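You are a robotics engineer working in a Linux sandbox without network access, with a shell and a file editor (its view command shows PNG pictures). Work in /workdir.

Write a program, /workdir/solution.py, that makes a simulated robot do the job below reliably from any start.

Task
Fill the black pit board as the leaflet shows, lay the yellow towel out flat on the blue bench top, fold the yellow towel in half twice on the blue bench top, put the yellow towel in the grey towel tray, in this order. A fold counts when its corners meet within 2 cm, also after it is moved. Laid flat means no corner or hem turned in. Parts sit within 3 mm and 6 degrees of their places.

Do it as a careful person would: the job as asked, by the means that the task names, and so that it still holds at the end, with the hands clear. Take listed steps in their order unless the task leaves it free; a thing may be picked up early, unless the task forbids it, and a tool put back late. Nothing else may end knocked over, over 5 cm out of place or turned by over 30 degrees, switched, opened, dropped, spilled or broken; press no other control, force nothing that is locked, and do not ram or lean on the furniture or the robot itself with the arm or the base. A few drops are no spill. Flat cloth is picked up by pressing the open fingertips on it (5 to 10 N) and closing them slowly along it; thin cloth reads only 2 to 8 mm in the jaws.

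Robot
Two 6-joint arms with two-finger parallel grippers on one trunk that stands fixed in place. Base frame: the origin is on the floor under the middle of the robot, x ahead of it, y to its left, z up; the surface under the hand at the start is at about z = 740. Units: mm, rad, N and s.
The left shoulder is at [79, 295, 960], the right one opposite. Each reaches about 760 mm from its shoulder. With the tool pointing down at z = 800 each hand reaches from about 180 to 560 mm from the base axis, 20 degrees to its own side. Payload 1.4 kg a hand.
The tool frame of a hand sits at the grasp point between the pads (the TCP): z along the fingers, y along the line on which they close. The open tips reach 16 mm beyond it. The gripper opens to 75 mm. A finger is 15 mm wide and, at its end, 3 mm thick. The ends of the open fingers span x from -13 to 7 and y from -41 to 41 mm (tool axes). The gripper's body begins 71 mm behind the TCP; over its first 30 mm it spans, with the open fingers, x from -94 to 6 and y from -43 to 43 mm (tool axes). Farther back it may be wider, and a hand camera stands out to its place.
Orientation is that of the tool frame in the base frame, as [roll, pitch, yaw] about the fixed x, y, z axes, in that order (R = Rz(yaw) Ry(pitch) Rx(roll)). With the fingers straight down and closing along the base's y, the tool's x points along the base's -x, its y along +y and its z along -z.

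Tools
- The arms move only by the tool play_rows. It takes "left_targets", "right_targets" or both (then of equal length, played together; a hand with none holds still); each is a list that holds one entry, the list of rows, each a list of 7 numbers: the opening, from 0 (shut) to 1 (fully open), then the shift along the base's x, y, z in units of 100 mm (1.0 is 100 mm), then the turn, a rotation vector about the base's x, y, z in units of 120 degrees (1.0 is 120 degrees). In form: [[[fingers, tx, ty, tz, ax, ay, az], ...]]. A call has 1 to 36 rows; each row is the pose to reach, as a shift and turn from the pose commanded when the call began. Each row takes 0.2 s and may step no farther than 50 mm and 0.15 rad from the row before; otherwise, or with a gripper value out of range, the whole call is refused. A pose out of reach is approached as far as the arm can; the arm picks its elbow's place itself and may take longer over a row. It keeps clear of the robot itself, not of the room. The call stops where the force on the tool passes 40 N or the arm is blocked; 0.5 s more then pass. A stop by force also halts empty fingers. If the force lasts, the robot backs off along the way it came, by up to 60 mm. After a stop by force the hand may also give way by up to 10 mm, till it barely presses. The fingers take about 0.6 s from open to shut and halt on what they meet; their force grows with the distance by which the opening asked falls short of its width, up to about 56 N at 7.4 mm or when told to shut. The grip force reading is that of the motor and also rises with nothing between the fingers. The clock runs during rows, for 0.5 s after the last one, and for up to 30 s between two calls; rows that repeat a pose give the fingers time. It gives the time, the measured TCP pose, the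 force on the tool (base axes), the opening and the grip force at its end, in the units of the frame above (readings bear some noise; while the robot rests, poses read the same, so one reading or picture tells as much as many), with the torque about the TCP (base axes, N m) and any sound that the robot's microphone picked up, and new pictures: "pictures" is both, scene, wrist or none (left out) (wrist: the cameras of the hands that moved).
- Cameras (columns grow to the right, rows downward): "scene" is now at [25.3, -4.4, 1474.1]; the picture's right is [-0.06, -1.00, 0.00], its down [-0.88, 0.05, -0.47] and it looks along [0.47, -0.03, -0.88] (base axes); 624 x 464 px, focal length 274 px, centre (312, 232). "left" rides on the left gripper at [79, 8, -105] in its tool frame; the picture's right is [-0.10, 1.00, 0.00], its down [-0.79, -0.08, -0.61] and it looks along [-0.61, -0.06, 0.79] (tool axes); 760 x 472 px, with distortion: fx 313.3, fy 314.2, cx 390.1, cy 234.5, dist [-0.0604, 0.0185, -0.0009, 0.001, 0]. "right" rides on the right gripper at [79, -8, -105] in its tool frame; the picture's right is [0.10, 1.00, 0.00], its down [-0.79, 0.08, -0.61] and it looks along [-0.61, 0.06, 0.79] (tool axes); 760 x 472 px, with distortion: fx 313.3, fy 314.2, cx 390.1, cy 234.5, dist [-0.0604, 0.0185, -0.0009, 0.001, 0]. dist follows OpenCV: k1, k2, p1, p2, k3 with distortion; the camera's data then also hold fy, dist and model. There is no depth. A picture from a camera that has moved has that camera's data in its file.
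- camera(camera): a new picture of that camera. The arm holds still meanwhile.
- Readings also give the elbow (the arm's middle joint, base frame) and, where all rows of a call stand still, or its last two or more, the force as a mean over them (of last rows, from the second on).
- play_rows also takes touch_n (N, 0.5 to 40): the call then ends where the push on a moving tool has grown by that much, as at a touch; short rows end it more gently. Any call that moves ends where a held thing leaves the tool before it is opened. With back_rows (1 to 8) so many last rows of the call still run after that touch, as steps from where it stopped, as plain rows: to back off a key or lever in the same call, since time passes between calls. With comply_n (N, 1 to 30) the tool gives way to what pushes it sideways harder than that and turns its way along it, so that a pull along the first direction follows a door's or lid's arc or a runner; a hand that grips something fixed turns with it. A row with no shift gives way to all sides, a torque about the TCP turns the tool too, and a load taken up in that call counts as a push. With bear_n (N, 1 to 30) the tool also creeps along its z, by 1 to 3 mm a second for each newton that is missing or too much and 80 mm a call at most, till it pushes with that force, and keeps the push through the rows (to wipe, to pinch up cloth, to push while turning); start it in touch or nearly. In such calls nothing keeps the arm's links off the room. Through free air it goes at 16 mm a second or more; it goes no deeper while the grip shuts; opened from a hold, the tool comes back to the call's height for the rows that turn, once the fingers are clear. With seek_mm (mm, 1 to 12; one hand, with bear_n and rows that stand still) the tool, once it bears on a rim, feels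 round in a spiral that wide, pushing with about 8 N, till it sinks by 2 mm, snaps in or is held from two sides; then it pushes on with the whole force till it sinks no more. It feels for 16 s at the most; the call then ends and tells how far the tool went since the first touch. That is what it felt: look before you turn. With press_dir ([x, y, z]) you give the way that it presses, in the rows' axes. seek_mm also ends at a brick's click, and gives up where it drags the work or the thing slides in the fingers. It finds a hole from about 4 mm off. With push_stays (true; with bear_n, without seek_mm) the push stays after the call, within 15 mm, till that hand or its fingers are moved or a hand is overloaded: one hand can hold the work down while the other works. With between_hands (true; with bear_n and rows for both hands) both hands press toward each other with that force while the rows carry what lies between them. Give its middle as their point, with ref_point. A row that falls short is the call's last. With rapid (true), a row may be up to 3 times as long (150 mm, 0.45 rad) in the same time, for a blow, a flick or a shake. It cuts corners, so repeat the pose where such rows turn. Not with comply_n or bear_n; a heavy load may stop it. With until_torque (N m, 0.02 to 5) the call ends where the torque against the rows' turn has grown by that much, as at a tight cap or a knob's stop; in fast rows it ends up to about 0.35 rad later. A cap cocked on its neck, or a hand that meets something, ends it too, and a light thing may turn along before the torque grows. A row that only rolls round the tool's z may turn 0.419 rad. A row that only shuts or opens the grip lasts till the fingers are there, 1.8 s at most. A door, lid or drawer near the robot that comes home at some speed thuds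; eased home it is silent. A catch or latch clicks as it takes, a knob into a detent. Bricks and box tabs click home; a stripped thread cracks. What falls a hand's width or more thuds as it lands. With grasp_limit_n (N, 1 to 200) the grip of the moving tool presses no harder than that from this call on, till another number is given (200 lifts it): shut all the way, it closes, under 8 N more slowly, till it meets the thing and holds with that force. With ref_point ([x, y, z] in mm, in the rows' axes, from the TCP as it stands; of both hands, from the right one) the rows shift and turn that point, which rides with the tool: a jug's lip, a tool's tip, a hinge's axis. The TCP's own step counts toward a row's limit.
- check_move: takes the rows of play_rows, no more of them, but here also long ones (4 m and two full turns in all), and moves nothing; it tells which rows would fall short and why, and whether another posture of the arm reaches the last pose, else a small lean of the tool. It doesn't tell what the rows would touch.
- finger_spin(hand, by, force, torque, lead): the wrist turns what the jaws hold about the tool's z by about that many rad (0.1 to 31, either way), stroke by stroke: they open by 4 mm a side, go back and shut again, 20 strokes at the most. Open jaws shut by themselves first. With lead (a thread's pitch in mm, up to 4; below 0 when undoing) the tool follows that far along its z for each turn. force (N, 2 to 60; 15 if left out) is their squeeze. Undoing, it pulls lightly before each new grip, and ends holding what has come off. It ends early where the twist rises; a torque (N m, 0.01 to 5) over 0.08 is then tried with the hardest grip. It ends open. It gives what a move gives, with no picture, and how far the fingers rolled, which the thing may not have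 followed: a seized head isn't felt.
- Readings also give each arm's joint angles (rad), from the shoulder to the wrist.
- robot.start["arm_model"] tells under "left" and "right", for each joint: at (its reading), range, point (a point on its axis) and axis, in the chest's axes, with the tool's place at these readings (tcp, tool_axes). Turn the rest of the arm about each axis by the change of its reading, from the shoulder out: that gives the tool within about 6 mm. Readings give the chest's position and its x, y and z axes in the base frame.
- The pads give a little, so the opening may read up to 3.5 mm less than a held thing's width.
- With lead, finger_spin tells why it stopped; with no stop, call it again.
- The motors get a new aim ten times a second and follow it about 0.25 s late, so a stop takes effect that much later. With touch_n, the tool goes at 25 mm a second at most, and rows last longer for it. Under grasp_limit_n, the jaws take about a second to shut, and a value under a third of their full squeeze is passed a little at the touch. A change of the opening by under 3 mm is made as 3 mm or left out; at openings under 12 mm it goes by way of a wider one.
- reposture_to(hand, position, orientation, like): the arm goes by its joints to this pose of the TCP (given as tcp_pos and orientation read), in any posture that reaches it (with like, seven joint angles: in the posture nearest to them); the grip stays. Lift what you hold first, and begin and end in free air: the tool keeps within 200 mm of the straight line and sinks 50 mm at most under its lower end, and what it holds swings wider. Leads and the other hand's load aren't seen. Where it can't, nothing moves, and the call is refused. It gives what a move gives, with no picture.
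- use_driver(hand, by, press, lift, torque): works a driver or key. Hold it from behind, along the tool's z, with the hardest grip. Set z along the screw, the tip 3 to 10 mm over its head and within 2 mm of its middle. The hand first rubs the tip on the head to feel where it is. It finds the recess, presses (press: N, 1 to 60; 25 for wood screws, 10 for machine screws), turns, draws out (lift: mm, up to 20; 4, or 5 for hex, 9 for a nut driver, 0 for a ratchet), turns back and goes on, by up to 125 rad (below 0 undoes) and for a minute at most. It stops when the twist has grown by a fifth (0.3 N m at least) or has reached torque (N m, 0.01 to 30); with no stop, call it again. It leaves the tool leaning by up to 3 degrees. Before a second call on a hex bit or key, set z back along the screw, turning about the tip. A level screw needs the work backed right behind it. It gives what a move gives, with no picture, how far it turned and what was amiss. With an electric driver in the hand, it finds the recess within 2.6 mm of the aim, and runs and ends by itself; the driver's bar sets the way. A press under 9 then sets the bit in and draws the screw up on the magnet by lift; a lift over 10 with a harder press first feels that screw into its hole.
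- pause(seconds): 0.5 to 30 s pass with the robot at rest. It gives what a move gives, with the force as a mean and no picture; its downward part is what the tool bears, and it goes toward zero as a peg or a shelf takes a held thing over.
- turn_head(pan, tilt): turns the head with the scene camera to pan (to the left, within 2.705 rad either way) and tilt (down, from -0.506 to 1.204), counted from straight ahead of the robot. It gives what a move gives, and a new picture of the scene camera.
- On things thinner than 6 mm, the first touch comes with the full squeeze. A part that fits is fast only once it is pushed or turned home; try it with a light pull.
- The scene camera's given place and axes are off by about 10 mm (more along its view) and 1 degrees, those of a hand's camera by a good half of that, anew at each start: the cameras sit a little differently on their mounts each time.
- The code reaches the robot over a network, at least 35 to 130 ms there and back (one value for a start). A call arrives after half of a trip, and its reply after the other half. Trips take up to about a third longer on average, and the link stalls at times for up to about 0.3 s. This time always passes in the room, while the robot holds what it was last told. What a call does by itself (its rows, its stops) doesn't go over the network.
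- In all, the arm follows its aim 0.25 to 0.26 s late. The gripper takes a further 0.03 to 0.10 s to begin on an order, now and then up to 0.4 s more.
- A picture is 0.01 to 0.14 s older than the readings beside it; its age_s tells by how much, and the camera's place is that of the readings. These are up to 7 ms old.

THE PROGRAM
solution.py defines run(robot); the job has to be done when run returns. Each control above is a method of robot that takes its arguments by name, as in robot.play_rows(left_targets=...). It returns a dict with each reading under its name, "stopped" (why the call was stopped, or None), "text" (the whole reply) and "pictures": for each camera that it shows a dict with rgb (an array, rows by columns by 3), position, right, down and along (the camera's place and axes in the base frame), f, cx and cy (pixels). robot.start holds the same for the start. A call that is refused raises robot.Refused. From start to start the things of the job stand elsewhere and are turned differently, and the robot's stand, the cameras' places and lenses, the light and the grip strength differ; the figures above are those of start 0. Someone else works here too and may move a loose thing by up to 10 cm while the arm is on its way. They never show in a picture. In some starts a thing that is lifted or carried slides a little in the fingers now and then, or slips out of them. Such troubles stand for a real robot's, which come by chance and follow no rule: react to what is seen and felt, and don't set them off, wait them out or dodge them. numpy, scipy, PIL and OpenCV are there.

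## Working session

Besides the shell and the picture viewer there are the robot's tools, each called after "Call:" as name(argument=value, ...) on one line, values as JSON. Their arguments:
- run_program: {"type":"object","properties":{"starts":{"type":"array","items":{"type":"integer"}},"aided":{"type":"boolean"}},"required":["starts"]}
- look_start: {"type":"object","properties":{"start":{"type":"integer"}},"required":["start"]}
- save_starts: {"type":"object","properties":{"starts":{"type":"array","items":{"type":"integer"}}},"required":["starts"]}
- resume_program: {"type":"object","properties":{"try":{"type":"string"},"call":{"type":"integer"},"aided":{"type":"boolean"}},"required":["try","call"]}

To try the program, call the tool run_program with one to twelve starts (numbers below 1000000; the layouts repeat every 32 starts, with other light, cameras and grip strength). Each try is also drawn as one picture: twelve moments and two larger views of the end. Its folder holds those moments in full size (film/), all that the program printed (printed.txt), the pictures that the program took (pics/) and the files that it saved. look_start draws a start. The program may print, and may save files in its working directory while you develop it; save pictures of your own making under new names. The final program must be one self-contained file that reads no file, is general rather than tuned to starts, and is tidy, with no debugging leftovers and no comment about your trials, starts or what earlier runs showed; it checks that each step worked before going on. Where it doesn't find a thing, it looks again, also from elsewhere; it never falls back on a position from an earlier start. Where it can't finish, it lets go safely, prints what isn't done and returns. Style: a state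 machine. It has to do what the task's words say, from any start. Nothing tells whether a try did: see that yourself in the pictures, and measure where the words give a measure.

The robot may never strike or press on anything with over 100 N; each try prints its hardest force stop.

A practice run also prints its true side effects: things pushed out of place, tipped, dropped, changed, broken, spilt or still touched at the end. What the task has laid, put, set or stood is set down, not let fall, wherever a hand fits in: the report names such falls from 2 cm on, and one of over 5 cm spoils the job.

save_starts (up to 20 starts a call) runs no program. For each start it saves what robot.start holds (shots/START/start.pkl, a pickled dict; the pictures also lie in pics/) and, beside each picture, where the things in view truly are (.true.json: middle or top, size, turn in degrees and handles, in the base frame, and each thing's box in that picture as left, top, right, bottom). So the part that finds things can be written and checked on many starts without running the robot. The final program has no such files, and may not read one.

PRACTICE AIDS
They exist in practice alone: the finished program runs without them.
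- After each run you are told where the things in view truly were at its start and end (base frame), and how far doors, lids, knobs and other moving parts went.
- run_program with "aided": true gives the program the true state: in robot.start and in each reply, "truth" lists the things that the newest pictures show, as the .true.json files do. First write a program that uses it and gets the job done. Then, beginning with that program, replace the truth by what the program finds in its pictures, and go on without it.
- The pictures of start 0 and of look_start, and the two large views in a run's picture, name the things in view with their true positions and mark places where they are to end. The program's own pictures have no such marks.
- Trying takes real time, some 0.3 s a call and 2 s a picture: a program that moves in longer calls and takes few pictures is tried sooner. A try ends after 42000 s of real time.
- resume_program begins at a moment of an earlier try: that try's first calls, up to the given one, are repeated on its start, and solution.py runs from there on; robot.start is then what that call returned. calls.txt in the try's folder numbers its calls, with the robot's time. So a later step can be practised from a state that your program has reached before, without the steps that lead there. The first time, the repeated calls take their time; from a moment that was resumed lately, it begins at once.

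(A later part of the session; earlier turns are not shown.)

```bash
cd /workdir; cat src/70_parts.py
```

```text
# ---------------------------------------------------------------- handling the parts

PAD = np.array([-1.5, 0.0, 9.5])
PLAY = 12.0
SQUEEZE = 45
LEANS = range(-20, 41, 10)


Style = collections.namedtuple("Style", "lean skew roll grip", defaults=(0, 0, 0))
Style.__doc__ = "How to take a part: the hand's lean, turn off the part's axis and roll about it; which grip of a pen."


def holding(point, heading, lean, floor=-math.inf, roll=0.0, width=0.0):
    """The tool pose with the pads at a point, or as near over it as the fingertips stay above a floor."""
    T = pose(point, rz(heading) @ rx(roll) @ ry(math.pi - lean)) @ pose(-PAD)
    lowest = apply(T, [[x, y * width / 2, 16.2] for x in (-5.5, 6.5) for y in (-1, 1)])[:, 2].min()
    return shifted(T, UP * max(0.0, floor - lowest))


def grasps(part, T, style):
    """Tool poses for taking a part that rests at T."""
    turn = part.spot(T)[1] + rad(style.skew)
    if isinstance(part, Pen):
        point = apply(T, [0, 0, part.grips[style.grip]])
        return [holding(point, turn, rad(style.lean), point[2] - part.width / 2 + 1.5, rad(style.roll), part.width)]
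    headings = turn + np.radians(np.arange(90, 450, 60 if part.period < rad(90) else 20))
    return [holding(T[:3, 3], heading, rad(style.lean), T[2, 3] + part.flange + 2) for heading in headings]


def makeshift_styles(part):
    """All ways to take a part just to move it, and what each costs."""
    if isinstance(part, Pen):
        styles = itertools.product((-15, 0, 15, 30), (0, 180), (0, -12, 12, -22, 22, -32, 32), (0, 1))
    else:
        styles = itertools.product(range(-45, 46, 5), (0, -15, 15, 30))
    styles = [Style(*style) for style in styles]
    return {s: abs(s.lean - 15) / 30 + abs(wrap(s.skew, 180)) / 15 + abs(s.roll) / 10 for s in styles}


def resting_hold(part, style):
    """A part's pose in the hand that has taken it off the bench."""
    T = part.at([0, 0], 0)
    return inv(grasps(part, T, style)[0]) @ T


def upright_hold(part, lean, side=1):
    """A part's pose in the hand that seats it. A pen is gripped across its clip's direction."""
    if isinstance(part, Pen):
        return inv(holding([0, 0, part.grips[1]], side * rad(90), rad(lean)))
    return resting_hold(part, Style(lean))


def hands_apart(part, giving, taking):
    """The gap between two hands that hold one part so."""
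    return gap_between(*(placed(inv(hold), hand_balls(part.width + 2 * PLAY)) for hold in (giving, taking)))


def fitting_styles(part, leans):
    """The ways to take a part after which it can be seated with one of these leans, and what each costs."""
    if isinstance(part, Ring):
        return {Style(lean): cost for lean, cost in leans.items()}
    styles = {}
    for style in [Style(lean, skew) for lean in LEANS for skew in (0, 180)]:
        gaps = {lean: hands_apart(part, resting_hold(part, style), upright_hold(part, lean)) for lean in leans}
        styles[style] = abs(style.lean - 15) / 20 + min(leans[lean] + crowding(gaps[lean]) for lean in leans)
    return styles


class Handler:
    """Takes the parts off the bench and seats them on the board."""

    def __init__(self, mover):
        self.mover, self.rig, self.scene, self.arms = mover, mover.rig, mover.scene, mover.arms

    def handiest(self, arm, choices, clearance, width, rise):
        """The best of some (cost, tool pose, ...) choices that the arm can come down to from `rise` above."""

        def tightness(choice):
            return crowding(min(clearance(shifted(choice[1], UP * z), width, True, False) for z in (0, rise / 2, rise)))

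        choices = [(c[0] + max(strain(arm, c[1]), strain(arm, shifted(c[1], UP * rise))), *c[1:]) for c in choices]
        return least_costly(choices, tightness)

    def seating(self, arm, part, hold):
        """The best (cost, tool pose, the part's pose on the board) for a part that is held so, or None."""
        board, choices = self.scene.board, []
        taken = [other.seat[:3, 3] for other in self.scene.seated()]
        for seat, turn in itertools.product(part.seats, range(0, 360, 15)):
            if all(norm(seat - other) > 10 for other in taken):
                place = pose(seat, rz(rad(turn)))
                unlike = isinstance(part, Ring) and abs(wrap(rad(turn), part.period)) > 0.01
                far_first = 8 - norm(apply(board.T, seat) - shoulder(arm.hand)) / 100
                choices.append((0.8 * unlike + far_first, board.T @ place @ inv(hold), place))
        return self.handiest(arm, choices, self.mover.room(arm, part, other=False), part.width + 9, part.depth + 22)

    def seating_leans(self, part):
        """The arm that is to seat a part, and what each lean of its hand costs there."""
        for arm in self.by_nearness(self.scene.board.middle()):
            seatings = {lean: self.seating(arm, part, upright_hold(part, lean)) for lean in LEANS}
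            costs = {lean: best[0] + abs(lean - 15) / 20 for lean, best in seatings.items() if best}
            if costs:
                return arm, costs
        raise Trouble(f"the place of the {part.name} is out of reach")

    def by_nearness(self, point):
        return sorted(self.arms.values(), key=lambda arm: norm(point - shoulder(arm.hand)))

    def best_grasp(self, arm, part, styles, T=None):
        """The best (cost, tool pose, style) for taking a part, given what each style costs later, or None."""
        choices = [
            (cost + arm.distance(G) / 6, G, style)
            for style, cost in styles.items()
            for G in grasps(part, part.T if T is None else T, style)
        ]
        for but in ((part,), (part, self.scene.heap)):
            best = self.handiest(arm, choices, self.mover.room(arm, *but, other=False), part.width + PLAY, 40)
            if best:
                return best
        return None

    def recognise(self, view, part, close=False):
        """Update a resting part's pose from a hand's picture; tells whether it was seen."""
        fit = resting_fit(view.among(self.scene.things(part)), part, part.T)
        if not close and (fit.share < 0.75 or fit.count < 30):
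            other = self.scene.find(view, part, part.spot()[0], least=0.45)
            fit = other if other and other.share > fit.share else fit
        if fit.share < 0.4 or fit.count < 25:
            return False
        part.T = fit.T
        return True

    def confirm(self, part, first):
        """Get a close look at a resting part, with a certain arm if that can; tells whether it is there."""
        for arm, distances in ((first, (230, 280, 340)), (first, (400, 330, 460)), (self.mover.other(first), (300, 400))):
            view = self.mover.look_at(arm, part.middle(), distances)
            if view and self.recognise(view, part):
                return True
        part.T = None
        return False

    def locate(self, part, first):
        """Tells whether a part rests where it was seen or, failing that, anywhere else on the bench."""
        if part.T is not None and self.confirm(part, first):
            return True
        middle = self.scene.bench.T[1, 3]
        spots = [np.array([x, middle + y, BENCH]) for x in (200, 520) for y in (420, 140, -140, -420)]
        for spot in sorted(spots, key=lambda spot: abs(spot[1] - first.T[1, 3]) + spot[0]):
            view = self.mover.look_at(self.by_nearness(spot)[0], spot, (380, 320, 460))
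            fit = view and self.scene.find(view, part, least=0.45)
            if fit:
                part.T = fit.T
                if self.confirm(part, first):
                    return True
        return False

    def inspect(self, part, first):
        if not self.locate(part, first):
            raise Trouble(f"the {part.name} is nowhere to be seen")

    def picker(self, part):
        """The arm that is to take a part off the bench; a pen changes hands before it is seated."""
        seater = self.seating_leans(part)[0]
        return self.mover.other(seater) if isinstance(part, Pen) else seater

    def fetch(self, part):
        """Get a part that has been located into the hand that is to seat it; gives that arm."""
        (seater, leans), picker = self.seating_leans(part), self.picker(part)
        styles = fitting_styles(part, leans)
        if not self.best_grasp(picker, part, styles):
            self.bring_nearer(part, picker, styles)
        self.pick(picker, part, styles)
        if picker is not seater:
            self.hand_over(picker, seater, leans)
        return seater

    def bring_nearer(self, part, picker, styles):
        """Move a part to where it can be taken in one of the styles."""
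        anyhow = makeshift_styles(part)
        for arm in self.by_nearness(part.middle()):
            if self.best_grasp(arm, part, anyhow):
                self.pick(arm, part, anyhow)
                self.put_aside(arm, lambda T: self.best_grasp(picker, part, styles, T))
                return self.inspect(part, picker)
        raise Trouble(f"the {part.name} cannot be taken where it lies")

    def hover(self, arm, part, styles):
        """Get over a resting part and see that it is still there; gives the pose for taking it."""
        for _ in range(4):
            best = self.best_grasp(arm, part, styles)
            if not best:
                raise Trouble(f"the {part.name} cannot be taken where it lies")
            self.mover.travel(arm, shifted(best[1], UP * 40), margin=20)
            if self.recognise(self.rig.hand_view(arm), part, close=True):
                grasp = min(grasps(part, part.T, best[2]), key=lambda G: strides(G, best[1]))
                if norm(grasp[:3, 3] - best[1][:3, 3]) < 16 and strides(grasp, best[1]) < 4.5:
                    return grasp
            else:
                self.inspect(part, arm)
        raise Trouble(f"the {part.name} does not keep still")

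    def pick(self, arm, part, styles):
        """Take a part off the bench in one of the styles."""
        arm.opening = part.width + PLAY + 8
        grasp = self.hover(arm, part, styles)
        arm.opening = part.width + PLAY
        self.rig.settle({arm: shifted(grasp, UP * 22)}, tries=1)
        self.rig.settle({arm: shifted(grasp, UP * 6)}, tries=1, speed=0.3)
        self.rig.settle({arm: grasp}, within=1.5, tries=2, speed=0.2)
        self.take(arm, part)
        self.rig.lift([arm], 25)
        self.check_hold(arm)

    def take(self, arm, part):
        """Shut the jaws on a part, which they set square between them."""
        self.rig.grip({arm: 0}, grasp_limit_n=SQUEEZE)
        hold = inv(arm.T) @ part.T
        axis = hold[:3, 2]
        hold = pose(hold[:3, 3], rotm(np.cross(axis, unit(axis * [1, 0, 1]))) @ hold[:3, :3])
        gripped = apply(hold, [0, 0, (PAD - hold[:3, 3]) @ hold[:3, 2]])
        arm.held, arm.hold = part, shifted(hold, [0, -gripped[1], 0])
        self.check_hold(arm)

    def check_hold(self, arm):
        part = arm.held
        part.T = arm.T @ arm.hold
        if not part.width - 5 < arm.width < part.width + 6.5:
            arm.held, part.T = None, part.at(*part.spot())
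            raise Trouble(f"the {part.name} is not in the jaws")

    def refit_hold(self, arm, view, only_slips=False):
        """Measure how the part sits in the jaws. A pen that stands in them is seen end on: only slips show."""
        part, fits = arm.held, []
        view, pad = view.among(self.scene.things(part)), arm.T @ pose(PAD)
        solids = [moved(solid, pose(-PAD) @ arm.hold) for solid in part.solids]
        least = 0.5
        if only_slips:
            least = max(0.75, Fit([view], solids, pad, [0.2] * 6, reaches=(3, 2), behind=BENCH_BLUE).share + 0.3)
        for shift, tip in ((0, 0), (5, 0), (0, 8), (0, -8)) if least < 1 else ():
            T = pad @ pose([0, 0, shift], ry(rad(tip)))
            fits.append(Fit([view], solids, T, [3, 0.5, 3, 1, 5, 1], pad, (14, 8, 5, 3, 2), BENCH_BLUE))
            if fits[-1].share > 0.8:
                break
        best = max(fits, key=lambda fit: fit.count, default=None)
        if best and best.share > least and best.count > 25:
            arm.hold = inv(arm.T) @ best.T @ pose(-PAD) @ arm.hold
        self.check_hold(arm)

    def meeting(self, giver, taker, leans):
        """The best (cost, giver's pose, taker's pose, taker's hold) for passing a pen on, low over the bench."""
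        part, choices = giver.held, []
        backs = {giver: pose([0, 0, -50]), taker: pose([0, 0, -part.clear - 12])}
        holds = [(cost, upright_hold(part, lean, side)) for lean, cost in leans.items() for side in (1, -1)]
        holds = [(cost + crowding(hands_apart(part, giver.hold, hold), 1.0), hold) for cost, hold in holds]
        turns = Rotation.random(1500, random_state=0).as_matrix()
        turns = turns[turns[:, 2, 2] < 0.2]
        places = itertools.cycle(itertools.product((300, 370), (-120, -40, 40), (830, 870, 930, 1000)))
        for R, place in zip(turns, places):
            G = pose(place, R)
            own = strain(giver, G) + (place[2] - 830) / 60 + giver.distance(G) / 8
            for cost, hold in sorted(holds, key=lambda entry: entry[0])[:4] if own < 10 else ():
                T = G @ giver.hold @ inv(hold)
                apart = strain(taker, T @ backs[taker]) + strain(giver, G @ backs[giver])
                choices.append((own + cost + max(strain(taker, T), apart), G, T, hold))
        rooms = {arm: self.mover.room(arm, other=False) for arm in (giver, taker)}

        def tightness(choice):
            G, T, wide = choice[1], choice[2], part.width + 2 * PLAY
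            around = [rooms[a](P @ back, wide) for a, P in ((giver, G), (taker, T)) for back in (pose(), backs[a])]
            arms = gap_between(giver.balls(G, wide, False), taker.balls(T, wide))
            return crowding(min(around) - 12) + crowding(arms, 1.0)

        return least_costly(choices, tightness)

    def hand_over(self, giver, taker, leans):
        """Pass a pen to the other hand, which takes it from its upper end."""
        part = giver.held
        self.refit_hold(giver, self.rig.hand_view(giver))
        best = self.meeting(giver, taker, leans)
        if not best:
            raise Trouble(f"the hands cannot meet to pass the {part.name}")
        hold, taker.opening = best[3], part.width + 2 * PLAY
        self.mover.travel(giver, best[1], margin=20)
        self.refit_hold(giver, self.rig.hand_view(giver))
        self.mover.travel(taker, part.T @ inv(hold) @ pose([0, 0, -part.clear - 12]), margin=20)
        for back in (part.clear - 25, 20, 0):
            self.check_hold(giver)
            view = self.rig.hand_view(taker).among(self.scene.things(part) + gripper(giver.T, giver.width))
            guess = slide(view, part.solids, [part.T], 30, BENCH_BLUE)[:1] or [(0, part.T)]
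            fit = Fit([view], part.solids, guess[0][1], [4, 4, 4, 1.5, 1.5, 1.5], part.T, behind=BENCH_BLUE)
            part.T = fit.T if fit.share > 0.5 and fit.count > 25 else part.T
            self.rig.settle({taker: part.T @ inv(hold) @ pose([0, 0, -back])}, 1.5, 1 if back else 2, 0.3)
        self.take(taker, part)
        self.rig.grip({giver: part.width + 2 * PLAY}, grasp_limit_n=200)
        giver.held = None
        self.rig.straight({giver: giver.T @ pose([0, 0, -50])}, 0.5)
        self.check_hold(taker)
        self.mover.step_aside(giver)

    def lower(self, arm, goal):
        """Let the held part down in steps, as the soft joints lag; gives how far above the goal it stays."""
        for _ in range(8):
            height = arm.T[2, 3] - goal[2, 3]
            if height < 1.5 or arm.force[2] > 5:
                break
            self.rig.settle({arm: shifted(goal, UP * max(height - 14, -1.5))}, tries=1, speed=0.2)
        return arm.T[2, 3] - goal[2, 3]

    def let_go(self, arm, rise):
        part, arm.held = arm.held, None
        self.rig.grip({arm: part.width + 9}, grasp_limit_n=200)
        self.rig.settle({arm: shifted(arm.T, UP * rise)}, within=10, tries=2)

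    def put_aside(self, arm, suits=lambda T: True):
        """Set the part in the jaws down on a free spot of the bench; a pen as flat as the hand allows."""
        part, choices = arm.held, []
        low, high = self.scene.bounds()
        slants = (0, 20, 40, 60) if isinstance(part, Pen) else (0,)
        for x, y, turn, slant in itertools.product(range(250, 480, 45), range(-280, 281, 70), range(0, 360, 30), slants):
            if x > low[0] + part.radius + 15 and low[1] + 100 < y < high[1] - 100:
                T = part.at([x, y], rad(turn))
                if isinstance(part, Pen):
                    T = T @ pose(R=ry(rad(-slant)) @ rz(-bearing(arm.hold[2, :2])))
                choices.append((abs(x - 340) / 100 + abs(y) / 150 + slant / 2, T @ inv(arm.hold), T))
        clearance, things = self.mover.room(arm, other=False), self.scene.obstacles(part)

        def tightness(choice):
            room = min(clearance(choice[1], part.width + 9, True, False), gap(placed(choice[2], part.balls), things) - 25)
            return crowding(room) if room < 3 or suits(choice[2]) else math.inf

        choices = [(c + max(strain(arm, G), strain(arm, shifted(G, UP * 40))), G, T) for c, G, T in choices]
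        best = least_costly(choices, tightness)
        if not best:
            raise Trouble(f"there is no free spot for the {part.name}")
        self.mover.travel(arm, shifted(best[1], UP * 25), margin=20)
        self.lower(arm, best[1])
        part.T = part.at(*part.spot(best[2]))
        self.let_go(arm, 50)

    def sight_seat(self, arm):
        """Look at the board and at the part in the jaws, in one picture; tells whether the board was seen."""
        view = self.rig.hand_view(arm)
        self.check_hold(arm)
        fit = self.mover.refit_board(view, reach=0) or self.mover.refit_board(view, reach=50)
        if fit:
            self.scene.board.T = fit.T
        self.refit_hold(arm, view, isinstance(arm.held, Pen))
        return fit is not None

    def over_seat(self, arm, place, height):
        return self.scene.board.T @ shifted(place, UP * height) @ inv(arm.hold)

    def approach_seat(self, arm):
        """Carry the part in the jaws to above its place, wherever the board is by then; gives that place."""
        part, board = arm.held, self.scene.board
        for _ in range(4):
            best = self.seating(arm, part, arm.hold)
            if not best:
                raise Trouble(f"the {part.name} cannot be seated as it is held")
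            self.mover.travel(arm, self.over_seat(arm, best[2], part.depth + 40), margin=20)
            if not self.sight_seat(arm):
                self.mover.find_board(arm)
            elif norm(part.T[:2, 3] - (board.T @ best[2])[:2, 3]) < 20:
                return best[2]
        raise Trouble("the board does not keep still")

    def insert(self, arm, place, feel):
        """Line the part up over its place and let it down, feeling round if need be; tells whether it went home."""
        part = arm.held
        for height in (14, 9, 7, 7, 7):
            self.rig.settle({arm: self.over_seat(arm, place, part.depth + height)}, tries=1, speed=0.35)
            if not self.sight_seat(arm):
                return False
            miss = (inv(self.scene.board.T @ place) @ part.T)[:3, 3] - UP * part.depth
            if norm(miss[:2]) < 1.0 and miss[2] < 13:
                break
        home = self.over_seat(arm, place, 0)
        if self.lower(arm, home) > 6 and feel:
            self.rig.press([arm], 6, 2, seek_mm=5)
            self.rig.ease_off(arm)
            self.lower(arm, home)
        self.check_hold(arm)
        return arm.T[2, 3] - home[2, 3] < 6

    def seat(self, arm):
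        """Set the part in the jaws on its peg or into its tube, and let go."""
        part = arm.held
        for attempt in range(4):
            place = self.approach_seat(arm)
            if self.insert(arm, place, attempt > 0):
                part.seat = place
                return self.let_go(arm, part.clear)
            self.rig.lift([arm], part.depth + 20)
        raise Trouble(f"the {part.name} did not go home")

    def at_home(self, view, part):
        """How much of a seated part's outline shows where it should; None if too little of it is in sight."""
        view = view.among(self.scene.things(part))
        crisp = [solid for solid in part.solids if not solid.shiny]
        fit = Fit([view], crisp, part.T, [1, 1, 1, 2, 2, 20], reaches=(4, 3, 2), behind=BENCH_BLUE)
        return fit.share if len(fit.edges[0][3]) > 14 else None

    def astray(self, parts):
        """Those of the parts, thought seated, that no view of the board shows in their places."""
        board, doubts = self.scene.board, {part: [] for part in parts}
        arm = self.by_nearness(board.middle())[0]
        self.mover.find_board(arm)
        seen_from = []
        for T in self.mover.viewpoints(arm, board.middle(), (260, 320, 380), margin=50):
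            if doubts and len(seen_from) < 4 and all(strides(T, other) > 4 for other in seen_from):
                seen_from.append(T)
                self.mover.travel(arm, T)
                view = self.rig.hand_view(arm)
                fit = self.mover.refit_board(view)
                if fit:
                    board.T = fit.T
                    shares = {part: self.at_home(view, part) for part in doubts}
                    doubts = {part: doubts[part] + [s] * (s is not None) for part, s in shares.items() if (s or 0) < 0.4}
        return [part for part, shares in doubts.items() if len(shares) > 1]
```

```bash
cd /workdir; cat src/50_arms.py src/60_moving.py
```

```text
# ---------------------------------------------------------------- the arms and their motion

FULL_OPENING = 75.0
JOINT_WEIGHTS = np.array([3.0, 3.0, 2.5, 1.5, 1.0, 0.8])


def finger_points():
    """Points on the left finger's skin, with its pad at y = 0."""
    points = []
    for z in (16, 10, 3, -5, -14, -24, -35, -46, -58, -70):
        edge, thin = (np.interp(-z, (-16, 2.4, 27, 55), v) for v in ((-5.5, -21, -43, -58), (2, 4.2, 10, 20)))
        thick = np.interp(-z, (-16, 12, 48), (3, 7, 22))
        shares = np.linspace(0, 1, 2 + int((8 - edge) / 14))
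        points += [[edge + s * (8 - edge), thin + s * (thick - thin), z, 0] for s in shares]
        points += [[edge, 0, z, 0], [8, 0, z, 0]]
    return np.array(points, float)


FINGER_BALLS = finger_points()
HAND_BALLS = np.array(
    [[x, y, -87, 21] for x in (-78, -44, -10) for y in (-27, 0, 27)]
    + [[-44, 0, -125, 47], [-44, 0, -166, 50], [25, 0, -115, 16], [55, 0, -115, 16], [87, 0, -115, 22]],
    float,
)


def hand_balls(width):
    finger = FINGER_BALLS + [0, width / 2, 0, 0]
    return np.vstack([finger, finger * [1, -1, 1, 1], HAND_BALLS])


def placed(T, balls):
    """Balls, given as rows of x, y, z and radius, moved by T."""
    return np.c_[apply(T, balls[:, :3]), balls[:, 3]]


def gap(balls, things, most=80.0):
    """The least distance between some balls and (solids, pose) pairs."""
    for solids, T in things:
        local = (balls[:, :3] - T[:3, 3]) @ T[:3, :3]
        low, high = (local - balls[:, 3:]).min(0), (local + balls[:, 3:]).max(0)
        for solid in solids:
            if np.maximum(low - solid.high, solid.low - high).max() < most:
                outside = (local @ solid.planes[:, :3].T + solid.planes[:, 3]).max(1)
                most = min(most, (outside - balls[:, 3]).min())
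    return most


def gap_between(balls, others):
    return (cdist(balls[:, :3], others[:, :3]) - balls[:, 3:] - others[:, 3]).min()


def between(A, B, share):
    turn = rotm(share * rotvec(B[:3, :3] @ A[:3, :3].T))
    return pose(A[:3, 3] + share * (B[:3, 3] - A[:3, 3]), turn @ A[:3, :3])


def strides(A, B):
    """How many rows at full speed lie between two poses."""
    d = offset(A, B)
    return max(norm(d[:3]) / 45, norm(d[3:]) / 0.135)


def line(A, B, steps=8):
    return [between(A, B, share) for share in np.linspace(0, 1, steps + 1)[1:]]


class Arm:
    """What an arm reads and was told, how its true pose differs from that, and what it holds."""

    def __init__(self, hand, reply):
        self.hand = hand
        self.offsets, self.sag, self.shift = np.zeros(6), np.full(3, rad(0.3)), np.zeros(3)
        self.mount = CAMERA_MOUNT[hand]
        self.opening, self.held, self.hold = FULL_OPENING, None, None
        self.note(reply)
        self.aim = self.read

    def note(self, reply):
        turn = Rotation.from_euler("xyz", reply[self.hand + "_orientation"]).as_matrix()
        self.read = pose(reply[self.hand + "_tcp_pos"], turn)
        self.angles = angles_for(self.hand, self.read)
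        self.width = reply[self.hand + "_gripper_width"]
        self.force = np.array(reply[self.hand + "_ft_force"])

    def slack(self, angles):
        """How far the true joint angles lie from the ones that are read."""
        return self.offsets + np.r_[0, self.sag * weight_torques(angles), 0, 0]

    def true(self, read):
        angles = angles_for(self.hand, read)
        return shifted(frames(self.hand, angles + self.slack(angles))[-1], self.shift)

    def angles_at(self, T):
        """The joint angles that are read at a true pose."""
        angles = angles_for(self.hand, shifted(T, -self.shift))
        return angles - self.slack(angles - self.slack(angles))

    def reading_at(self, T):
        return frames(self.hand, self.angles_at(T))[-1]

    @property
    def T(self):
        return self.true(self.read)

    def leeway(self, T):
        """How far the joints are from their limits at a true pose (rad)."""
        angles = self.angles_at(T)
        return min((angles - LOWEST).min(), (HIGHEST - angles).min())

    def distance(self, T):
        """How far the joints have to turn to get to a pose."""
        return norm((self.angles_at(T) - self.angles) * JOINT_WEIGHTS)

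    def balls(self, T, width=None, loaded=True):
        """Balls that cover the arm, and what it holds, at a true pose."""
        parts = [hand_balls(max(self.width, self.opening) if width is None else width)]
        if loaded and self.held is not None:
            parts.append(placed(self.hold, self.held.balls))
        base, elbow, wrist = (F[:3, 3] for F in frames(self.hand, angles_for(self.hand, T))[:3])
        links = [[*(elbow + s * (wrist - elbow)), 55] for s in (0, 0.25, 0.5, 0.75, 1)] + [[*(base + elbow) / 2, 55]]
        return np.vstack([placed(T, np.vstack(parts)), links])


class Rig:
    """Plays paths of true tool poses on the robot and takes its pictures."""

    def __init__(self, robot):
        self.robot = robot
        self.arms = {hand: Arm(hand, robot.start) for hand in SIDE}
        self.head_error = np.eye(4)

    def call(self, control, **arguments):
        try:
            reply = getattr(self.robot, control)(**arguments)
        except self.robot.Refused as refusal:
            raise Trouble(f"the robot refused a move: {refusal}")
        for arm in self.arms.values():
            if arm.hand + "_tcp_pos" in reply:
                arm.note(reply)
        return reply

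    def play(self, paths, speed=1.0, rest=0, trust=0.0, **options):
        """Follow paths of equal length in step; tells why the robot stopped short, if it did.

        With trust 1 the rows count from where the arms were read, which takes out their lag.
        """
        nodes = {}
        if any(arm.leeway(T) < -0.15 for arm in paths for T in paths[arm]):
            raise Trouble("a pose is out of reach")
        for arm, path in paths.items():
            arm.aim = between(arm.aim, arm.read, trust)
            nodes[arm] = [arm.aim] + [arm.reading_at(T) for T in path]
        lengths = np.max([[strides(A, B) for A, B in zip(n, n[1:])] for n in nodes.values()], axis=0)
        run = np.r_[0, np.cumsum(lengths + 1e-6)]
        count = max(1, math.ceil(run[-1] / speed - 0.01))
        marks = np.linspace(0, 1, count + 1)[1:]
        if count > 2:
            marks = np.cumsum(np.r_[0.5, np.ones(count - 1), 0.5]) / count
        places = np.interp(np.r_[marks, np.ones(rest)] * run[-1], run, np.arange(len(run)))
        rows = {arm: [pose_along(n, place) for place in places] for arm, n in nodes.items()}
        for first in range(0, len(places), 36):
            stopped = self.send({arm: r[first : first + 36] for arm, r in rows.items()}, **options)
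            if stopped:
                return stopped
        return None

    def send(self, rows, openings=None, **options):
        for arm, poses in rows.items():
            widths = openings[arm] if openings else [arm.opening] * len(poses)
            options[arm.hand + "_targets"] = [[as_row(arm.aim, T, w) for T, w in zip(poses, widths)]]
        stopped = self.call("play_rows", pictures="none", **options)["stopped"]
        for arm, poses in rows.items():
            arm.aim = arm.read if stopped else poses[-1]
        return stopped

    def straight(self, goals, speed=1.0, **options):
        return self.play({arm: line(arm.true(arm.aim), T) for arm, T in goals.items()}, speed, **options)

    def settle(self, goals, within=1.0, tries=3, speed=0.5):
        """Go straight to nearby poses and correct the lag of the soft joints."""
        for _ in range(tries):
            if all(norm(offset(arm.T, T) * [1, 1, 1, 60, 60, 60]) < within for arm, T in goals.items()):
                return
            if self.play({arm: line(arm.T, T) for arm, T in goals.items()}, speed, trust=1.0):
                raise Trouble("the arm met something")

    def grip(self, openings, rows=1, **options):
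        """Set the jaws, in so many even steps."""
        steps = {arm: np.linspace(arm.opening, width, rows + 1)[1:] for arm, width in openings.items()}
        for arm, width in openings.items():
            arm.opening = width
        return self.send({arm: [arm.aim] * rows for arm in openings}, steps, **options)

    def press(self, arms, force, rows, **options):
        """Creep down till the hands bear with a force; the aims are unknown until they lift again."""
        return self.send({arm: [arm.aim] * rows for arm in arms}, bear_n=force, press_dir=[0, 0, -1], **options)

    def ease_off(self, arm):
        """Take the load off a hand that presses, till it begins to rise."""
        height = arm.T[2, 3]
        for _ in range(6):
            if arm.T[2, 3] < height + 1:
                self.send({arm: [shifted(arm.aim, UP * 8)]})
        arm.aim = arm.read

    def lift(self, arms, height):
        """Raise hands that press on something, and take the aims from where they come to rest."""
        starts = {arm: arm.true(arm.aim) for arm in arms}
        stopped = self.play({arm: [within_reach(arm, T, shifted(T, UP * height))] for arm, T in starts.items()}, 0.4)
        for arm in arms:
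            arm.aim = arm.read
        return stopped

    def hand_view(self, arm):
        picture = self.call("camera", camera=arm.hand)["pictures"][arm.hand]
        return View(picture, arm.T @ arm.mount, gripper(arm.T, arm.width))

    def head_view(self):
        picture = self.call("camera", camera="scene")["pictures"]["scene"]
        axes = Rotation.from_matrix(np.array([picture["right"], picture["down"], picture["along"]]).T).as_matrix()
        return View(picture, pose(picture["position"], axes) @ self.head_error)


def within_reach(arm, start, goal):
    """The last pose on the straight line to a goal that the arm can take."""
    return [start, *itertools.takewhile(lambda T: arm.leeway(T) > -0.02, line(start, goal))][-1]


def pose_along(nodes, place):
    k = min(int(place), len(nodes) - 2)
    return between(nodes[k], nodes[k + 1], place - k)


def as_row(start, T, width):
    turn = rotvec(T[:3, :3] @ start[:3, :3].T) / rad(120)
    return [float(v) for v in (min(1, max(0, width / FULL_OPENING)), *(T[:3, 3] - start[:3, 3]) / 100, *turn)]


def sweep(hand, A, B, steps=None):
    """The poses on the way from A to B when all joints turn evenly."""
    a, b = angles_for(hand, A), angles_for(hand, B)
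    steps = steps or max(2, math.ceil(abs(b - a) @ [16, 16, 12, 7, 5, 4]))
    return [frames(hand, a + share * (b - a))[-1] for share in np.linspace(0, 1, steps + 1)[1:]]


def parked(hand):
    """A pose in which the arm hides nothing of the bench from the head."""
    return tool([280, 300 * SIDE[hand], 1300], 0, rad(90))
# ---------------------------------------------------------------- getting about without touching

SIGHT_LINE = unit([-0.33, 0.0, 0.94])


def strain(arm, T):
    """How awkward a pose is for the arm; infinite where it cannot be held."""
    leeway, elbow = arm.leeway(T), arm.angles_at(T)[2]
    return math.inf if leeway < 0.04 or elbow < 0.6 else max(0, 0.3 - leeway) * 5 + max(0, 1.1 - elbow) * 4


def crowding(clearance, least=3.0):
    return math.inf if clearance < least else max(0, 12 - clearance) / 4


def least_costly(choices, surcharge):
    """The best of some (cost, ...) choices, or None; the surcharge is only reckoned for those that can win."""
    best = (math.inf,)
    for choice in sorted(choices, key=lambda choice: choice[0]):
        if choice[0] >= best[0]:
            break
        best = min(best, (choice[0] + surcharge(choice), *choice[1:]), key=lambda choice: choice[0])
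    return best if best[0] < math.inf else None


def shortest_way(hand, poses, is_clear):
    """The poses along the shortest clear route from the first pose to the second, by way of the others."""
    angles = [angles_for(hand, T) * JOINT_WEIGHTS for T in poses]
    lengths, legs = cdist(angles, angles) + 0.05, {}
    while True:
        before = shortest_path(lengths, indices=0, return_predecessors=True)[1]
        if before[1] < 0:
            return None
        route = [1]
        while route[0] != 0:
            route.insert(0, before[route[0]])
        for leg in zip(route, route[1:]):
            if leg not in legs:
                legs[leg] = sweep(hand, poses[leg[0]], poses[leg[1]])
                if not all(is_clear(T) for T in legs[leg]):
                    lengths[leg] = 0
                    break
        else:
            return [T for leg in zip(route, route[1:]) for T in legs[leg]]


def aside(hand):
    """Where an arm waits while the other works."""
    return tool([330, 290 if hand == "left" else -380, 1040], 0, rad(30))


class Mover:
    """Chooses poses and ways for the arms that keep clear of the scene and of each other."""

    def __init__(self, rig, scene):
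        self.rig, self.scene, self.arms = rig, scene, rig.arms

    def other(self, arm):
        return self.arms[OTHER[arm.hand]]

    def room(self, arm, *but, other=True):
        """A function that gives the arm's clearance at a pose; with low, the fingers may be down at the bench."""
        things = self.scene.obstacles(arm.held, self.other(arm).held, *but)
        mate = self.other(arm).balls(self.other(arm).T) if other else None

        def clearance(T, width=None, low=False, loaded=True):
            balls = arm.balls(T, width, loaded)
            heights = (balls[:, 2] - balls[:, 3])[balls[:, 3] > (15 if low else -1)] - BENCH
            most = min(75.0, heights.min())
            if T[0, 3] < 350:
                most = gap(arm.balls(arm.reading_at(T), width, False), [(PLATFORM, pose())], most)
            return gap(balls, things, min(most, gap_between(balls, mate)) if other else most)

        return clearance

    def way(self, arm, goal, margin, but=()):
        """The shortest clear way through a few raised poses; a tight start or end is left as fast as can be."""
        clearance, start = self.room(arm, *but), arm.true(arm.aim)
        ends = [(T, clearance(T)) for T in (start, goal)]
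        vias = [shifted(T, [-0.2 * rise, 0, rise]) for T in (start, goal) for rise in (30, 70, 130, 210)]
        vias += [shifted(start, UP * 50), start @ pose([0, 0, -50])]
        halfway = sweep(arm.hand, start, goal, 2)[0]
        vias += [shifted(halfway, [dx, 0, rise]) for dx in (-70, 0, 70) for rise in (40, 110, 200)]
        vias += [aside(arm.hand), tool([380, 180 * SIDE[arm.hand], 1000], 0, rad(20))]
        poses = [start, goal] + [T for T in vias if arm.leeway(T) > 0.02]
        for grace in (0, 50):

            def is_clear(T):
                gone = [max(0, norm(offset(E, T) * [1, 1, 1, 100, 100, 100]) - grace) for E, _ in ends]
                return clearance(T) > min(margin, *(left - 1 - grace / 20 + d / 5 for (_, left), d in zip(ends, gone)))

            way = shortest_way(arm.hand, poses, is_clear)
            if way:
                return way
        raise Trouble("there is no clear way for the arm")

    def travel(self, arm, goal, margin=25, but=(), rest=1, alone=True):
        """Go to a pose by a clear way; when the arm works alone, the other makes room for it."""
        other = self.other(arm)
        if alone and not other.held and gap_between(arm.balls(goal), other.balls(other.T)) < 60:
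            self.step_aside(other)
        if self.rig.play({arm: self.way(arm, goal, margin, but)}, 0.75 if arm.held else 1.0, rest, trust=0.5):
            raise Trouble("the arm was stopped on its way")

    def step_aside(self, arm):
        if norm(arm.T[:3, 3] - aside(arm.hand)[:3, 3]) > 40:
            if self.rig.play({arm: self.way(arm, aside(arm.hand), 25)}, trust=0.5):
                raise Trouble("the arm was stopped on its way")

    def park(self):
        """Raise both arms out of the head's sight."""
        ways = {arm: self.way(arm, parked(hand), 25) for hand, arm in self.arms.items()}
        count = max(len(way) for way in ways.values())
        ways = {arm: [pose_along([arm.T] + way, s) for s in np.linspace(0, len(way), count + 1)[1:]] for arm, way in ways.items()}
        if self.rig.play(ways, trust=0.5):
            raise Trouble("the arms were stopped on their way up")

    def viewpoints(self, arm, target, distances, leans=(-20, 0, 15, 30, 45), margin=30):
        """Poses from which the hand's camera sees a point, the handiest first."""
        clearance, choices = self.room(arm, other=False), []
        for k, distance in enumerate(distances):
            for lean, heading in itertools.product(leans, range(-160, 161, 20)):
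                T = tool(target, rad(heading), rad(lean))
                T = shifted(T, -T[:3, :3] @ (arm.mount[:3, 3] + distance * SIGHT_LINE))
                angles = arm.angles_at(T)
                if angles[2] > 0.85 and arm.leeway(T) > 0.08:
                    choices.append((arm.distance(T) + abs(lean - 15) / 30 + abs(angles[5]) + k, T))
        for _, T in sorted(choices, key=lambda choice: choice[0]):
            eye = apply(T, arm.mount[:3, 3])
            blocked = first_hit(self.scene.things(), eye, unit(target - eye)[None])[0][0] < norm(target - eye) - 60
            if not blocked and clearance(T) > margin:
                yield T

    def look_at(self, arm, target, distances, **options):
        """A picture of a point from the hand's camera, or None where the arm cannot get a view."""
        for T in self.viewpoints(arm, target, distances, **options):
            self.travel(arm, T)
            return self.rig.hand_view(arm)
        return None

    def refit_board(self, view, spread=(6, 6, 5, 1.2, 1.2, 1.2), reach=30):
        """The board's outline in a hand's picture, starting from where it was last seen."""
        board, view = self.scene.board, view.among(self.scene.things(self.scene.board, *self.scene.seated()))
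        solids = board.solids + [moved(s, part.seat) for part in self.scene.seated() for s in part.solids]
        guesses = [board.T]
        if reach:
            tries = [board.T @ pose([0, 0, z], rz(rad(a))) for a, z in ((0, 0), (-4, 0), (4, 0), (0, 14), (0, -14))]
            guesses = [T for _, T in slide(view, solids, tries, reach, BENCH_BLUE)[:1]]
        fits = [Fit([view], solids, T, spread, board.T, (10, 6, 4, 3, 2), BENCH_BLUE) for T in guesses]
        return fits[0] if fits and fits[0].share > 0.6 and fits[0].count > 50 else None

    def find_board(self, first):
        """Find the board again from farther off; gives the view that shows it."""
        board = self.scene.board
        for arm, distances in ((first, (340, 400, 280)), (self.other(first), (400, 480, 560))):
            view = self.look_at(arm, board.middle(), distances, margin=50)
            fit = view and self.refit_board(view, (40, 40, 8, 2, 2, 10), 60)
            if view and not fit:
                fit = self.scene.find(view, board, board.spot()[0], least=0.5)
            if fit:
                board.T = fit.T
                return view
        raise Trouble("the board is not to be seen")


# ---------------------------------------------------------------- calibration


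def find_mount(rig, arm):
    """Where the hand's camera really sits, from the outline of the fingers in its picture."""
    view = rig.hand_view(arm)
    view.T, view.things = CAMERA_MOUNT[arm.hand], []
    solids = [moved(s, pose([0, side * arm.width / 2, 0])) for side in (1, -1) for s in FINGERS[side]] + PALM
    guesses = [pose(-view.T[:3, 2] * d) for d in range(-30, 36, 5)]
    guess = pose(slide(view, solids, guesses, 50, ANY_BACKDROP)[0][1][:3, 3])
    fit = Fit([view], solids, guess, [8, 8, 10, 0.3, 0.3, 0.3], pose(), (12, 8, 5, 3, 2), ANY_BACKDROP)
    if fit.share < 0.6:
        raise Trouble("the fingers are unclear in the hand's picture")
    arm.mount = inv(fit.T) @ view.T


def board_sightings(mover, arm, count=6):
    """See the board from poses that differ widely; (reading, board in the tool frame, weights) for each."""
    board = mover.scene.board
    poses = list(mover.viewpoints(arm, board.middle(), (290, 350, 420, 500, 580, 660), range(0, 76, 15), 60))
    angles = np.array([angles_for(arm.hand, T) for T in poses]) * [1.5, 1.5, 1, 1, 1, 0.5]
    nearness = np.array([np.clip(1.5 - norm(T[:3, 3] - board.middle()) / 500, 0.2, 1) for T in poses])
    chosen = [0]
    while len(chosen) < min(count + 3, len(poses)):
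        chosen.append((cdist(angles, angles[chosen]).min(1) * nearness).argmax())
    planned, spare, sightings = chosen[:count], chosen[count:], []
    while planned:
        k = min(planned, key=lambda k: arm.distance(poses[k]))
        planned.remove(k)
        mover.travel(arm, poses[k], margin=60, rest=2)
        fit = mover.refit_board(mover.rig.hand_view(arm), (40, 40, 40, 6, 6, 6), 90)
        if fit and fit.count > 100:
            weights = np.linalg.cholesky(inv(fit.cov / 4 + np.diag([0.3] * 3 + [0.001] * 3) ** 2)).T
            sightings.append((arm.read, inv(arm.T) @ fit.T, weights))
        elif spare:
            planned.append(spare.pop(0))
    if len(sightings) < 2:
        raise Trouble("the board was not seen well enough to calibrate the arm")
    return sightings


def calibrate(arm, sightings, board):
    """Find the joint offsets, the sag and the shift of an arm that make its sightings agree with the head's."""

    def residuals(x):
        arm.offsets, arm.sag, arm.shift = rad(2.5) * x[:6], rad(0.3) + rad(0.12) * x[6:9], [12, 9, 4] * x[9:12]
        twist, misses = pose(R=rotm(rad(0.25) * x[12:])), [x]
        for read, relative, weights in sightings:
            miss = weights @ offset(arm.true(read) @ twist @ relative, board.T)
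            misses.append(miss / (1 + miss @ miss / 60) ** 0.25)
        return np.concatenate(misses)

    x = least_squares(residuals, np.zeros(15), max_nfev=25).x
    misses = residuals(x)[len(x) :]
    if np.median(abs(misses)) > 3:
        raise Trouble(f"the sightings of the {arm.hand} hand do not agree")
    arm.mount = pose(R=rotm(rad(0.25) * x[12:])) @ arm.mount
    return misses
```

```bash
cd /workdir; cat src/45_finding.py
```

```text
# ---------------------------------------------------------------- finding things on the bench

TONE_WEIGHTS = np.array([0.7, 1.0, 1.0], np.float32)


def unhidden(view, things):
    """The mask of the pixels in which none of the things stands before the bench."""
    v, u = np.mgrid[1 : view.size[1] : 3, 1 : view.size[0] : 3]
    rays = view.rays(np.dstack([u, v])).reshape(-1, 3)
    free = (np.isinf(first_hit(things, view.eye, rays)[0]) & (rays[:, 2] < -0.2)).reshape(u.shape)
    free = cv2.erode(free.astype(np.float32), np.ones((3, 3)))
    return cv2.resize(free, tuple(view.size), interpolation=cv2.INTER_LINEAR)


def bench_tone(view, free):
    """The tone of the bench top in this picture."""
    grid = np.mgrid[300:820:8, -460:420:8, 0:1].reshape(3, -1).T + [0, 0, BENCH]
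    uv = view.project(grid)
    uv = uv[view.shows(uv) & ((grid - view.eye) @ view.T[:3, 2] > 30)].round().astype(int)
    tones = view.tones[uv[:, 1], uv[:, 0]][free[uv[:, 1], uv[:, 0]] > 0.5]
    blueness = tones[:, 2] - tones[:, 1]
    if len(tones) < 50:
        return tone(BENCH_BLUE)
    return np.median(tones[abs(blueness - np.percentile(blueness, 85)) < 0.06], axis=0)


class Plan:
    """What a picture shows of a level rectangle, seen from straight above: x runs down the rows, y along them."""

    def __init__(self, view, low, high, z, cell):
        self.low, self.z, self.cell = np.array(low[:2], float), z, cell
        x, y = np.mgrid[low[0] : high[0] : cell, low[1] : high[1] : cell]
        self.points = np.dstack([x, y, np.full(x.shape, z)])
        self.uv = view.project(self.points)
        self.seen = view.shows(self.uv, 1) & ((self.points - view.eye) @ view.T[:3, 2] > 30)
        self.view = view

    def of(self, image):
        return self.view.sample(image, self.uv)

    def point(self, row, column):
        return np.r_[self.low + self.cell * np.array([row, column]), self.z]


def stencil(thing, turn, cell):
    """How a thing differs from the bench when seen from above, and the cells that count."""
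    n = int(thing.radius / cell) + 4
    x, y = np.mgrid[-n : n + 1, -n : n + 1] * cell
    eye = np.array([0, 0, BENCH + 5000])
    rays = unit(np.dstack([x, y, np.full(x.shape, BENCH)]).reshape(-1, 3) - eye)
    tones = first_hit([(thing.solids, thing.at([0, 0], turn))], eye, rays)[2].reshape(x.shape + (3,))
    window = cv2.dilate((~np.isnan(tones[..., 0])).astype(np.float32), np.ones((5, 5)))
    difference = np.nan_to_num(tones - tone(BENCH_BLUE)).astype(np.float32) * TONE_WEIGHTS
    return cv2.GaussianBlur(difference, (0, 0), 0.8), window


def likely_spots(view, thing, free, low, high, count=4):
    """Resting poses at which the colours match a thing's; (score, pose) pairs, the best first."""
    cell = 6.0 if thing.radius > 100 else 3.0
    rim = thing.radius + 5 * cell
    plan = Plan(view, np.array(low[:2]) - rim, np.array(high[:2]) + rim, BENCH + thing.height / 2, cell)
    towel = cv2.dilate(cv2.erode(yellow(view).astype(np.float32), np.ones((5, 5))), np.ones((11, 11)))
    valid = (plan.of(free * (towel < 0.5)) > 0.5) * plan.seen.astype(np.float32)
    found = (plan.of(view.tones) - bench_tone(view, free)).astype(np.float32) * TONE_WEIGHTS * valid[..., None]
    power = (found**2).sum(2)
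    turns = [0.0] if thing.radius < 30 else np.arange(0, thing.period - 0.01, rad(10))
    scores = []
    for turn in turns:
        wanted, window = stencil(thing, turn, cell)
        own = (wanted**2).sum(2)
        common = cv2.matchTemplate(found, wanted, cv2.TM_CCORR)
        total = cv2.matchTemplate(np.dstack([power, valid]), np.dstack([window, own]), cv2.TM_CCORR)
        scores.append(2 * common / (total + 0.3 * own.sum()))
    best, which = np.max(scores, axis=0), np.argmax(scores, axis=0)
    half, spots = len(window) // 2, []
    for _ in range(count):
        row, column = np.unravel_index(best.argmax(), best.shape)
        if best[row, column] > 0.25:
            spots.append((best[row, column], thing.at(plan.point(row + half, column + half), turns[which[row, column]])))
        cv2.circle(best, (int(column), int(row)), int(min(thing.radius * 1.5, 50) / cell), 0, -1)
    return spots


def resting_fit(view, thing, T):
    """Fit a thing that rests on the bench near T; a pen may lie the other way round."""
    spread, turns, ways = [15, 15, 2, 0.7, 0.7, 15], np.radians([-4, 0, 4]), [T]
    if isinstance(thing, Pen):
        spread = [1, 15, 15, 15, 1.0, 0.5]
        ways += [T @ pose([0, 0, thing.length - shift], rx(math.pi)) for shift in (0, 28)]
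    if isinstance(thing, Ring):
        turns = np.arange(0, thing.period - 0.01, rad(15))
    reach, fits = min(60, (32 if isinstance(thing, Pen) else 14) * view.focal[0] / norm(T[:3, 3] - view.eye)), []
    for place, turn in map(thing.spot, ways):
        guesses = slide(view, thing.solids, [thing.at(place, turn + t) for t in turns], reach, BENCH_BLUE)
        for _, guess in guesses[: 3 if len(ways) == 1 else 2] or [(0, T)]:
            middle = view.on_plane(view.project(thing.middle(guess)), BENCH + thing.height / 2)
            start = thing.at(middle, thing.spot(guess)[1])
            fits.append(Fit([view], thing.solids, start, spread, reaches=(6, 4, 3, 2), behind=BENCH_BLUE))
    return max(fits, key=lambda fit: fit.share * math.sqrt(fit.count))


class Scene:
    """What is known of the bench and the things on it."""

    def __init__(self):
        self.bench, self.leaflet = Thing("bench", BENCH_TOP), Thing("leaflet", leaflet_solids())
        self.board, self.tray = Thing("pit board", board_solids()), Thing("tray", tray_solids(), 180)
        self.towel, self.heap, self.parts = None, None, kit()

    def seated(self):
        return [part for part in self.parts if part.seat is not None]

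    def things(self, *but):
        """All that has been seen, as (solids, pose) pairs."""
        for part in self.seated():
            part.T = self.board.T @ part.seat
        known = [self.board, self.tray, self.leaflet, self.heap, *self.parts]
        return [(DECK, pose())] + [(t.solids, t.T) for t in known if t and t.T is not None and t not in but]

    def obstacles(self, *but):
        walls = [] if self.bench.T is None else [(WALLS, self.bench.T)]
        things = [(TRAY_WALLS if solids is self.tray.solids else solids, T) for solids, T in self.things(*but)]
        return things + [(PLATFORM + HEAD_POLE, pose())] + walls

    def covers(self, part):
        """Whether the towel lies on a part or against it."""
        return self.towel and any(self.towel.depth(ball) > -ball[3] - 2 for ball in placed(part.T, part.balls))

    def bounds(self):
        return self.bench.T[:2, 3] - BENCH_HALF, self.bench.T[:2, 3] + BENCH_HALF

    def open_bench(self, view, *but):
        """The mask of the pixels that should show bare bench."""
        free = unhidden(view, view.things + self.things(*but))
        v, u = np.mgrid[1 : view.size[1] : 3, 1 : view.size[0] : 3]
        on_top = (abs(view.on_plane(np.dstack([u, v]), BENCH) - self.bench.T[:3, 3])[..., :2] < BENCH_HALF).all(2)
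        return free * cv2.resize(cv2.erode(on_top.astype(np.float32), np.ones((3, 3))), tuple(view.size))

    def find_bench(self, view):
        """Find the bench top; gives the view's pose, set right by that level rectangle and the robot's deck."""
        bare, view = view.among([(SHOULDERS, pose())]), view.among(self.things() + [(PLATFORM, pose())])
        free = unhidden(view, view.things)
        blue = norm((view.tones - bench_tone(view, free))[..., 1:], axis=2) < 0.13
        mask = cv2.morphologyEx((blue & (free > 0.5)).astype(np.uint8), cv2.MORPH_OPEN, np.ones((5, 5)))
        rim = max(cv2.findContours(mask, cv2.RETR_EXTERNAL, cv2.CHAIN_APPROX_NONE)[0], key=len, default=[])
        if len(rim) < 400:
            raise Trouble("the bench top is not to be seen")
        hull, cut = cv2.convexHull(rim), cv2.erode(free, np.ones((21, 21))) < 0.5
        outer = [p for p in rim[:, 0].tolist() if cv2.pointPolygonTest(hull, p, True) < 1.5 and not cut[p[1], p[0]]]
        rays, seen = view.rays(outer), view.on_plane(rim[:, 0], BENCH)
        guess = pose([seen[:, 0].max() - BENCH_HALF[0], (seen[:, 1].max() + seen[:, 1].min()) / 2, BENCH])

        def misses(d):
            T = nudged(guess, d)
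            eye, along = apply(inv(T), view.eye), rays @ T[:3, :3]
            outside = (abs(eye - along * eye[2] / along[:, 2:])[:, :2] - BENCH_HALF).max(1)
            return np.r_[outside / 3, d[2] / 10, d[3:] / rad(0.5)]

        rough = nudged(guess, least_squares(misses, np.zeros(6), loss="soft_l1", x_scale="jac").x)
        fit = Fit([view], BENCH_TOP, rough, [5, 5, 5, 0.3, 0.3, 0.3], reaches=(3, 2), behind=(120, 120, 120))
        if fit.share < 0.4:
            raise Trouble("the bench's edges are unclear")
        levelled = pose(UP * BENCH) @ inv(fit.T) @ view.T
        bare.T = pose(at_height(view.eye, levelled[2, 3]), levelled[:3, :3])
        deck = Fit([bare], DECK, pose(), [12, 12, 0.1, 0.03, 0.03, 0.03], None, (10, 8, 5, 3, 2), (110, 110, 110))
        T = shifted(bare.T, -deck.T[:3, 3])
        self.bench.T = pose(at_height(T[:3, 3] - levelled[:3, 3], BENCH))
        return T

    def find(self, view, thing, near=None, within=130, least=0.6):
        """Look for a resting thing in a view, all over the bench or near a point; gives its outline's fit."""
        but = [thing, *self.seated()] if thing is self.board else [thing]
        low, high = self.bounds() if near is None else (near[:2] - within, near[:2] + within)
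        spots = likely_spots(view, thing, self.open_bench(view, *but), low, high, 6 if thing is self.tray else 3)
        if near is not None:
            spots.sort(key=lambda spot: norm(thing.spot(spot[1])[0] - near) / 400 - spot[0])
        turns = (0, math.pi / 2) if thing is self.tray else (0,)
        for _, T in spots:
            fits = [resting_fit(view.among(self.things(*but)), thing, T @ pose(R=rz(turn))) for turn in turns]
            fit = max(fits, key=lambda fit: fit.share)
            if fit.share > least and fit.count > 20:
                return fit
        return None

    def find_leaflet(self, view):
        view, solids = view.among(self.things(self.leaflet)), self.leaflet.solids
        behind = self.board.spot()[0] + [250, 0, 0]
        guesses = [pose(behind + [0, y, 0], rz(rad(turn))) for y in (-160, 0, 160) for turn in (-8, 0, 8)]
        fit = resting_fit(view, self.leaflet, slide(view, solids, guesses, 50, BENCH_BLUE)[0][1])
        if fit.share < 0.4:
            raise Trouble("the leaflet is not to be seen")
        self.leaflet.T = fit.T

    def find_towel(self, view):
        """Note the towel's rim, and where it is in the way as a heap."""
        self.towel, self.heap = Patch.seen(view, *self.bounds()), None
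        if self.towel:
            foot, top = self.towel.rim - self.towel.middle, UP * 65
            sectors = [np.vstack([s, 0.6 * s + top, 0 * top, top]) for s in np.array_split(0.9 * foot, 24)]
            self.heap = Thing("towel", [Solid(sector) for sector in sectors])
            self.heap.T = pose(self.towel.middle)

    def glimpse(self, view, parts):
        """Note the likeliest place of each part; a closer look has to confirm it."""
        for part in parts:
            part.T = None
        free, taken = self.open_bench(view), []
        spots = [(*spot, part) for part in parts for spot in likely_spots(view, part, free, *self.bounds())]
        for score, T, part in sorted(spots, key=lambda spot: -spot[0]):
            balls = placed(T, part.balls)
            if score > 0.35 and part.T is None and all(gap_between(balls, other) > -8 for other in taken):
                part.T = T
                taken.append(balls)
```

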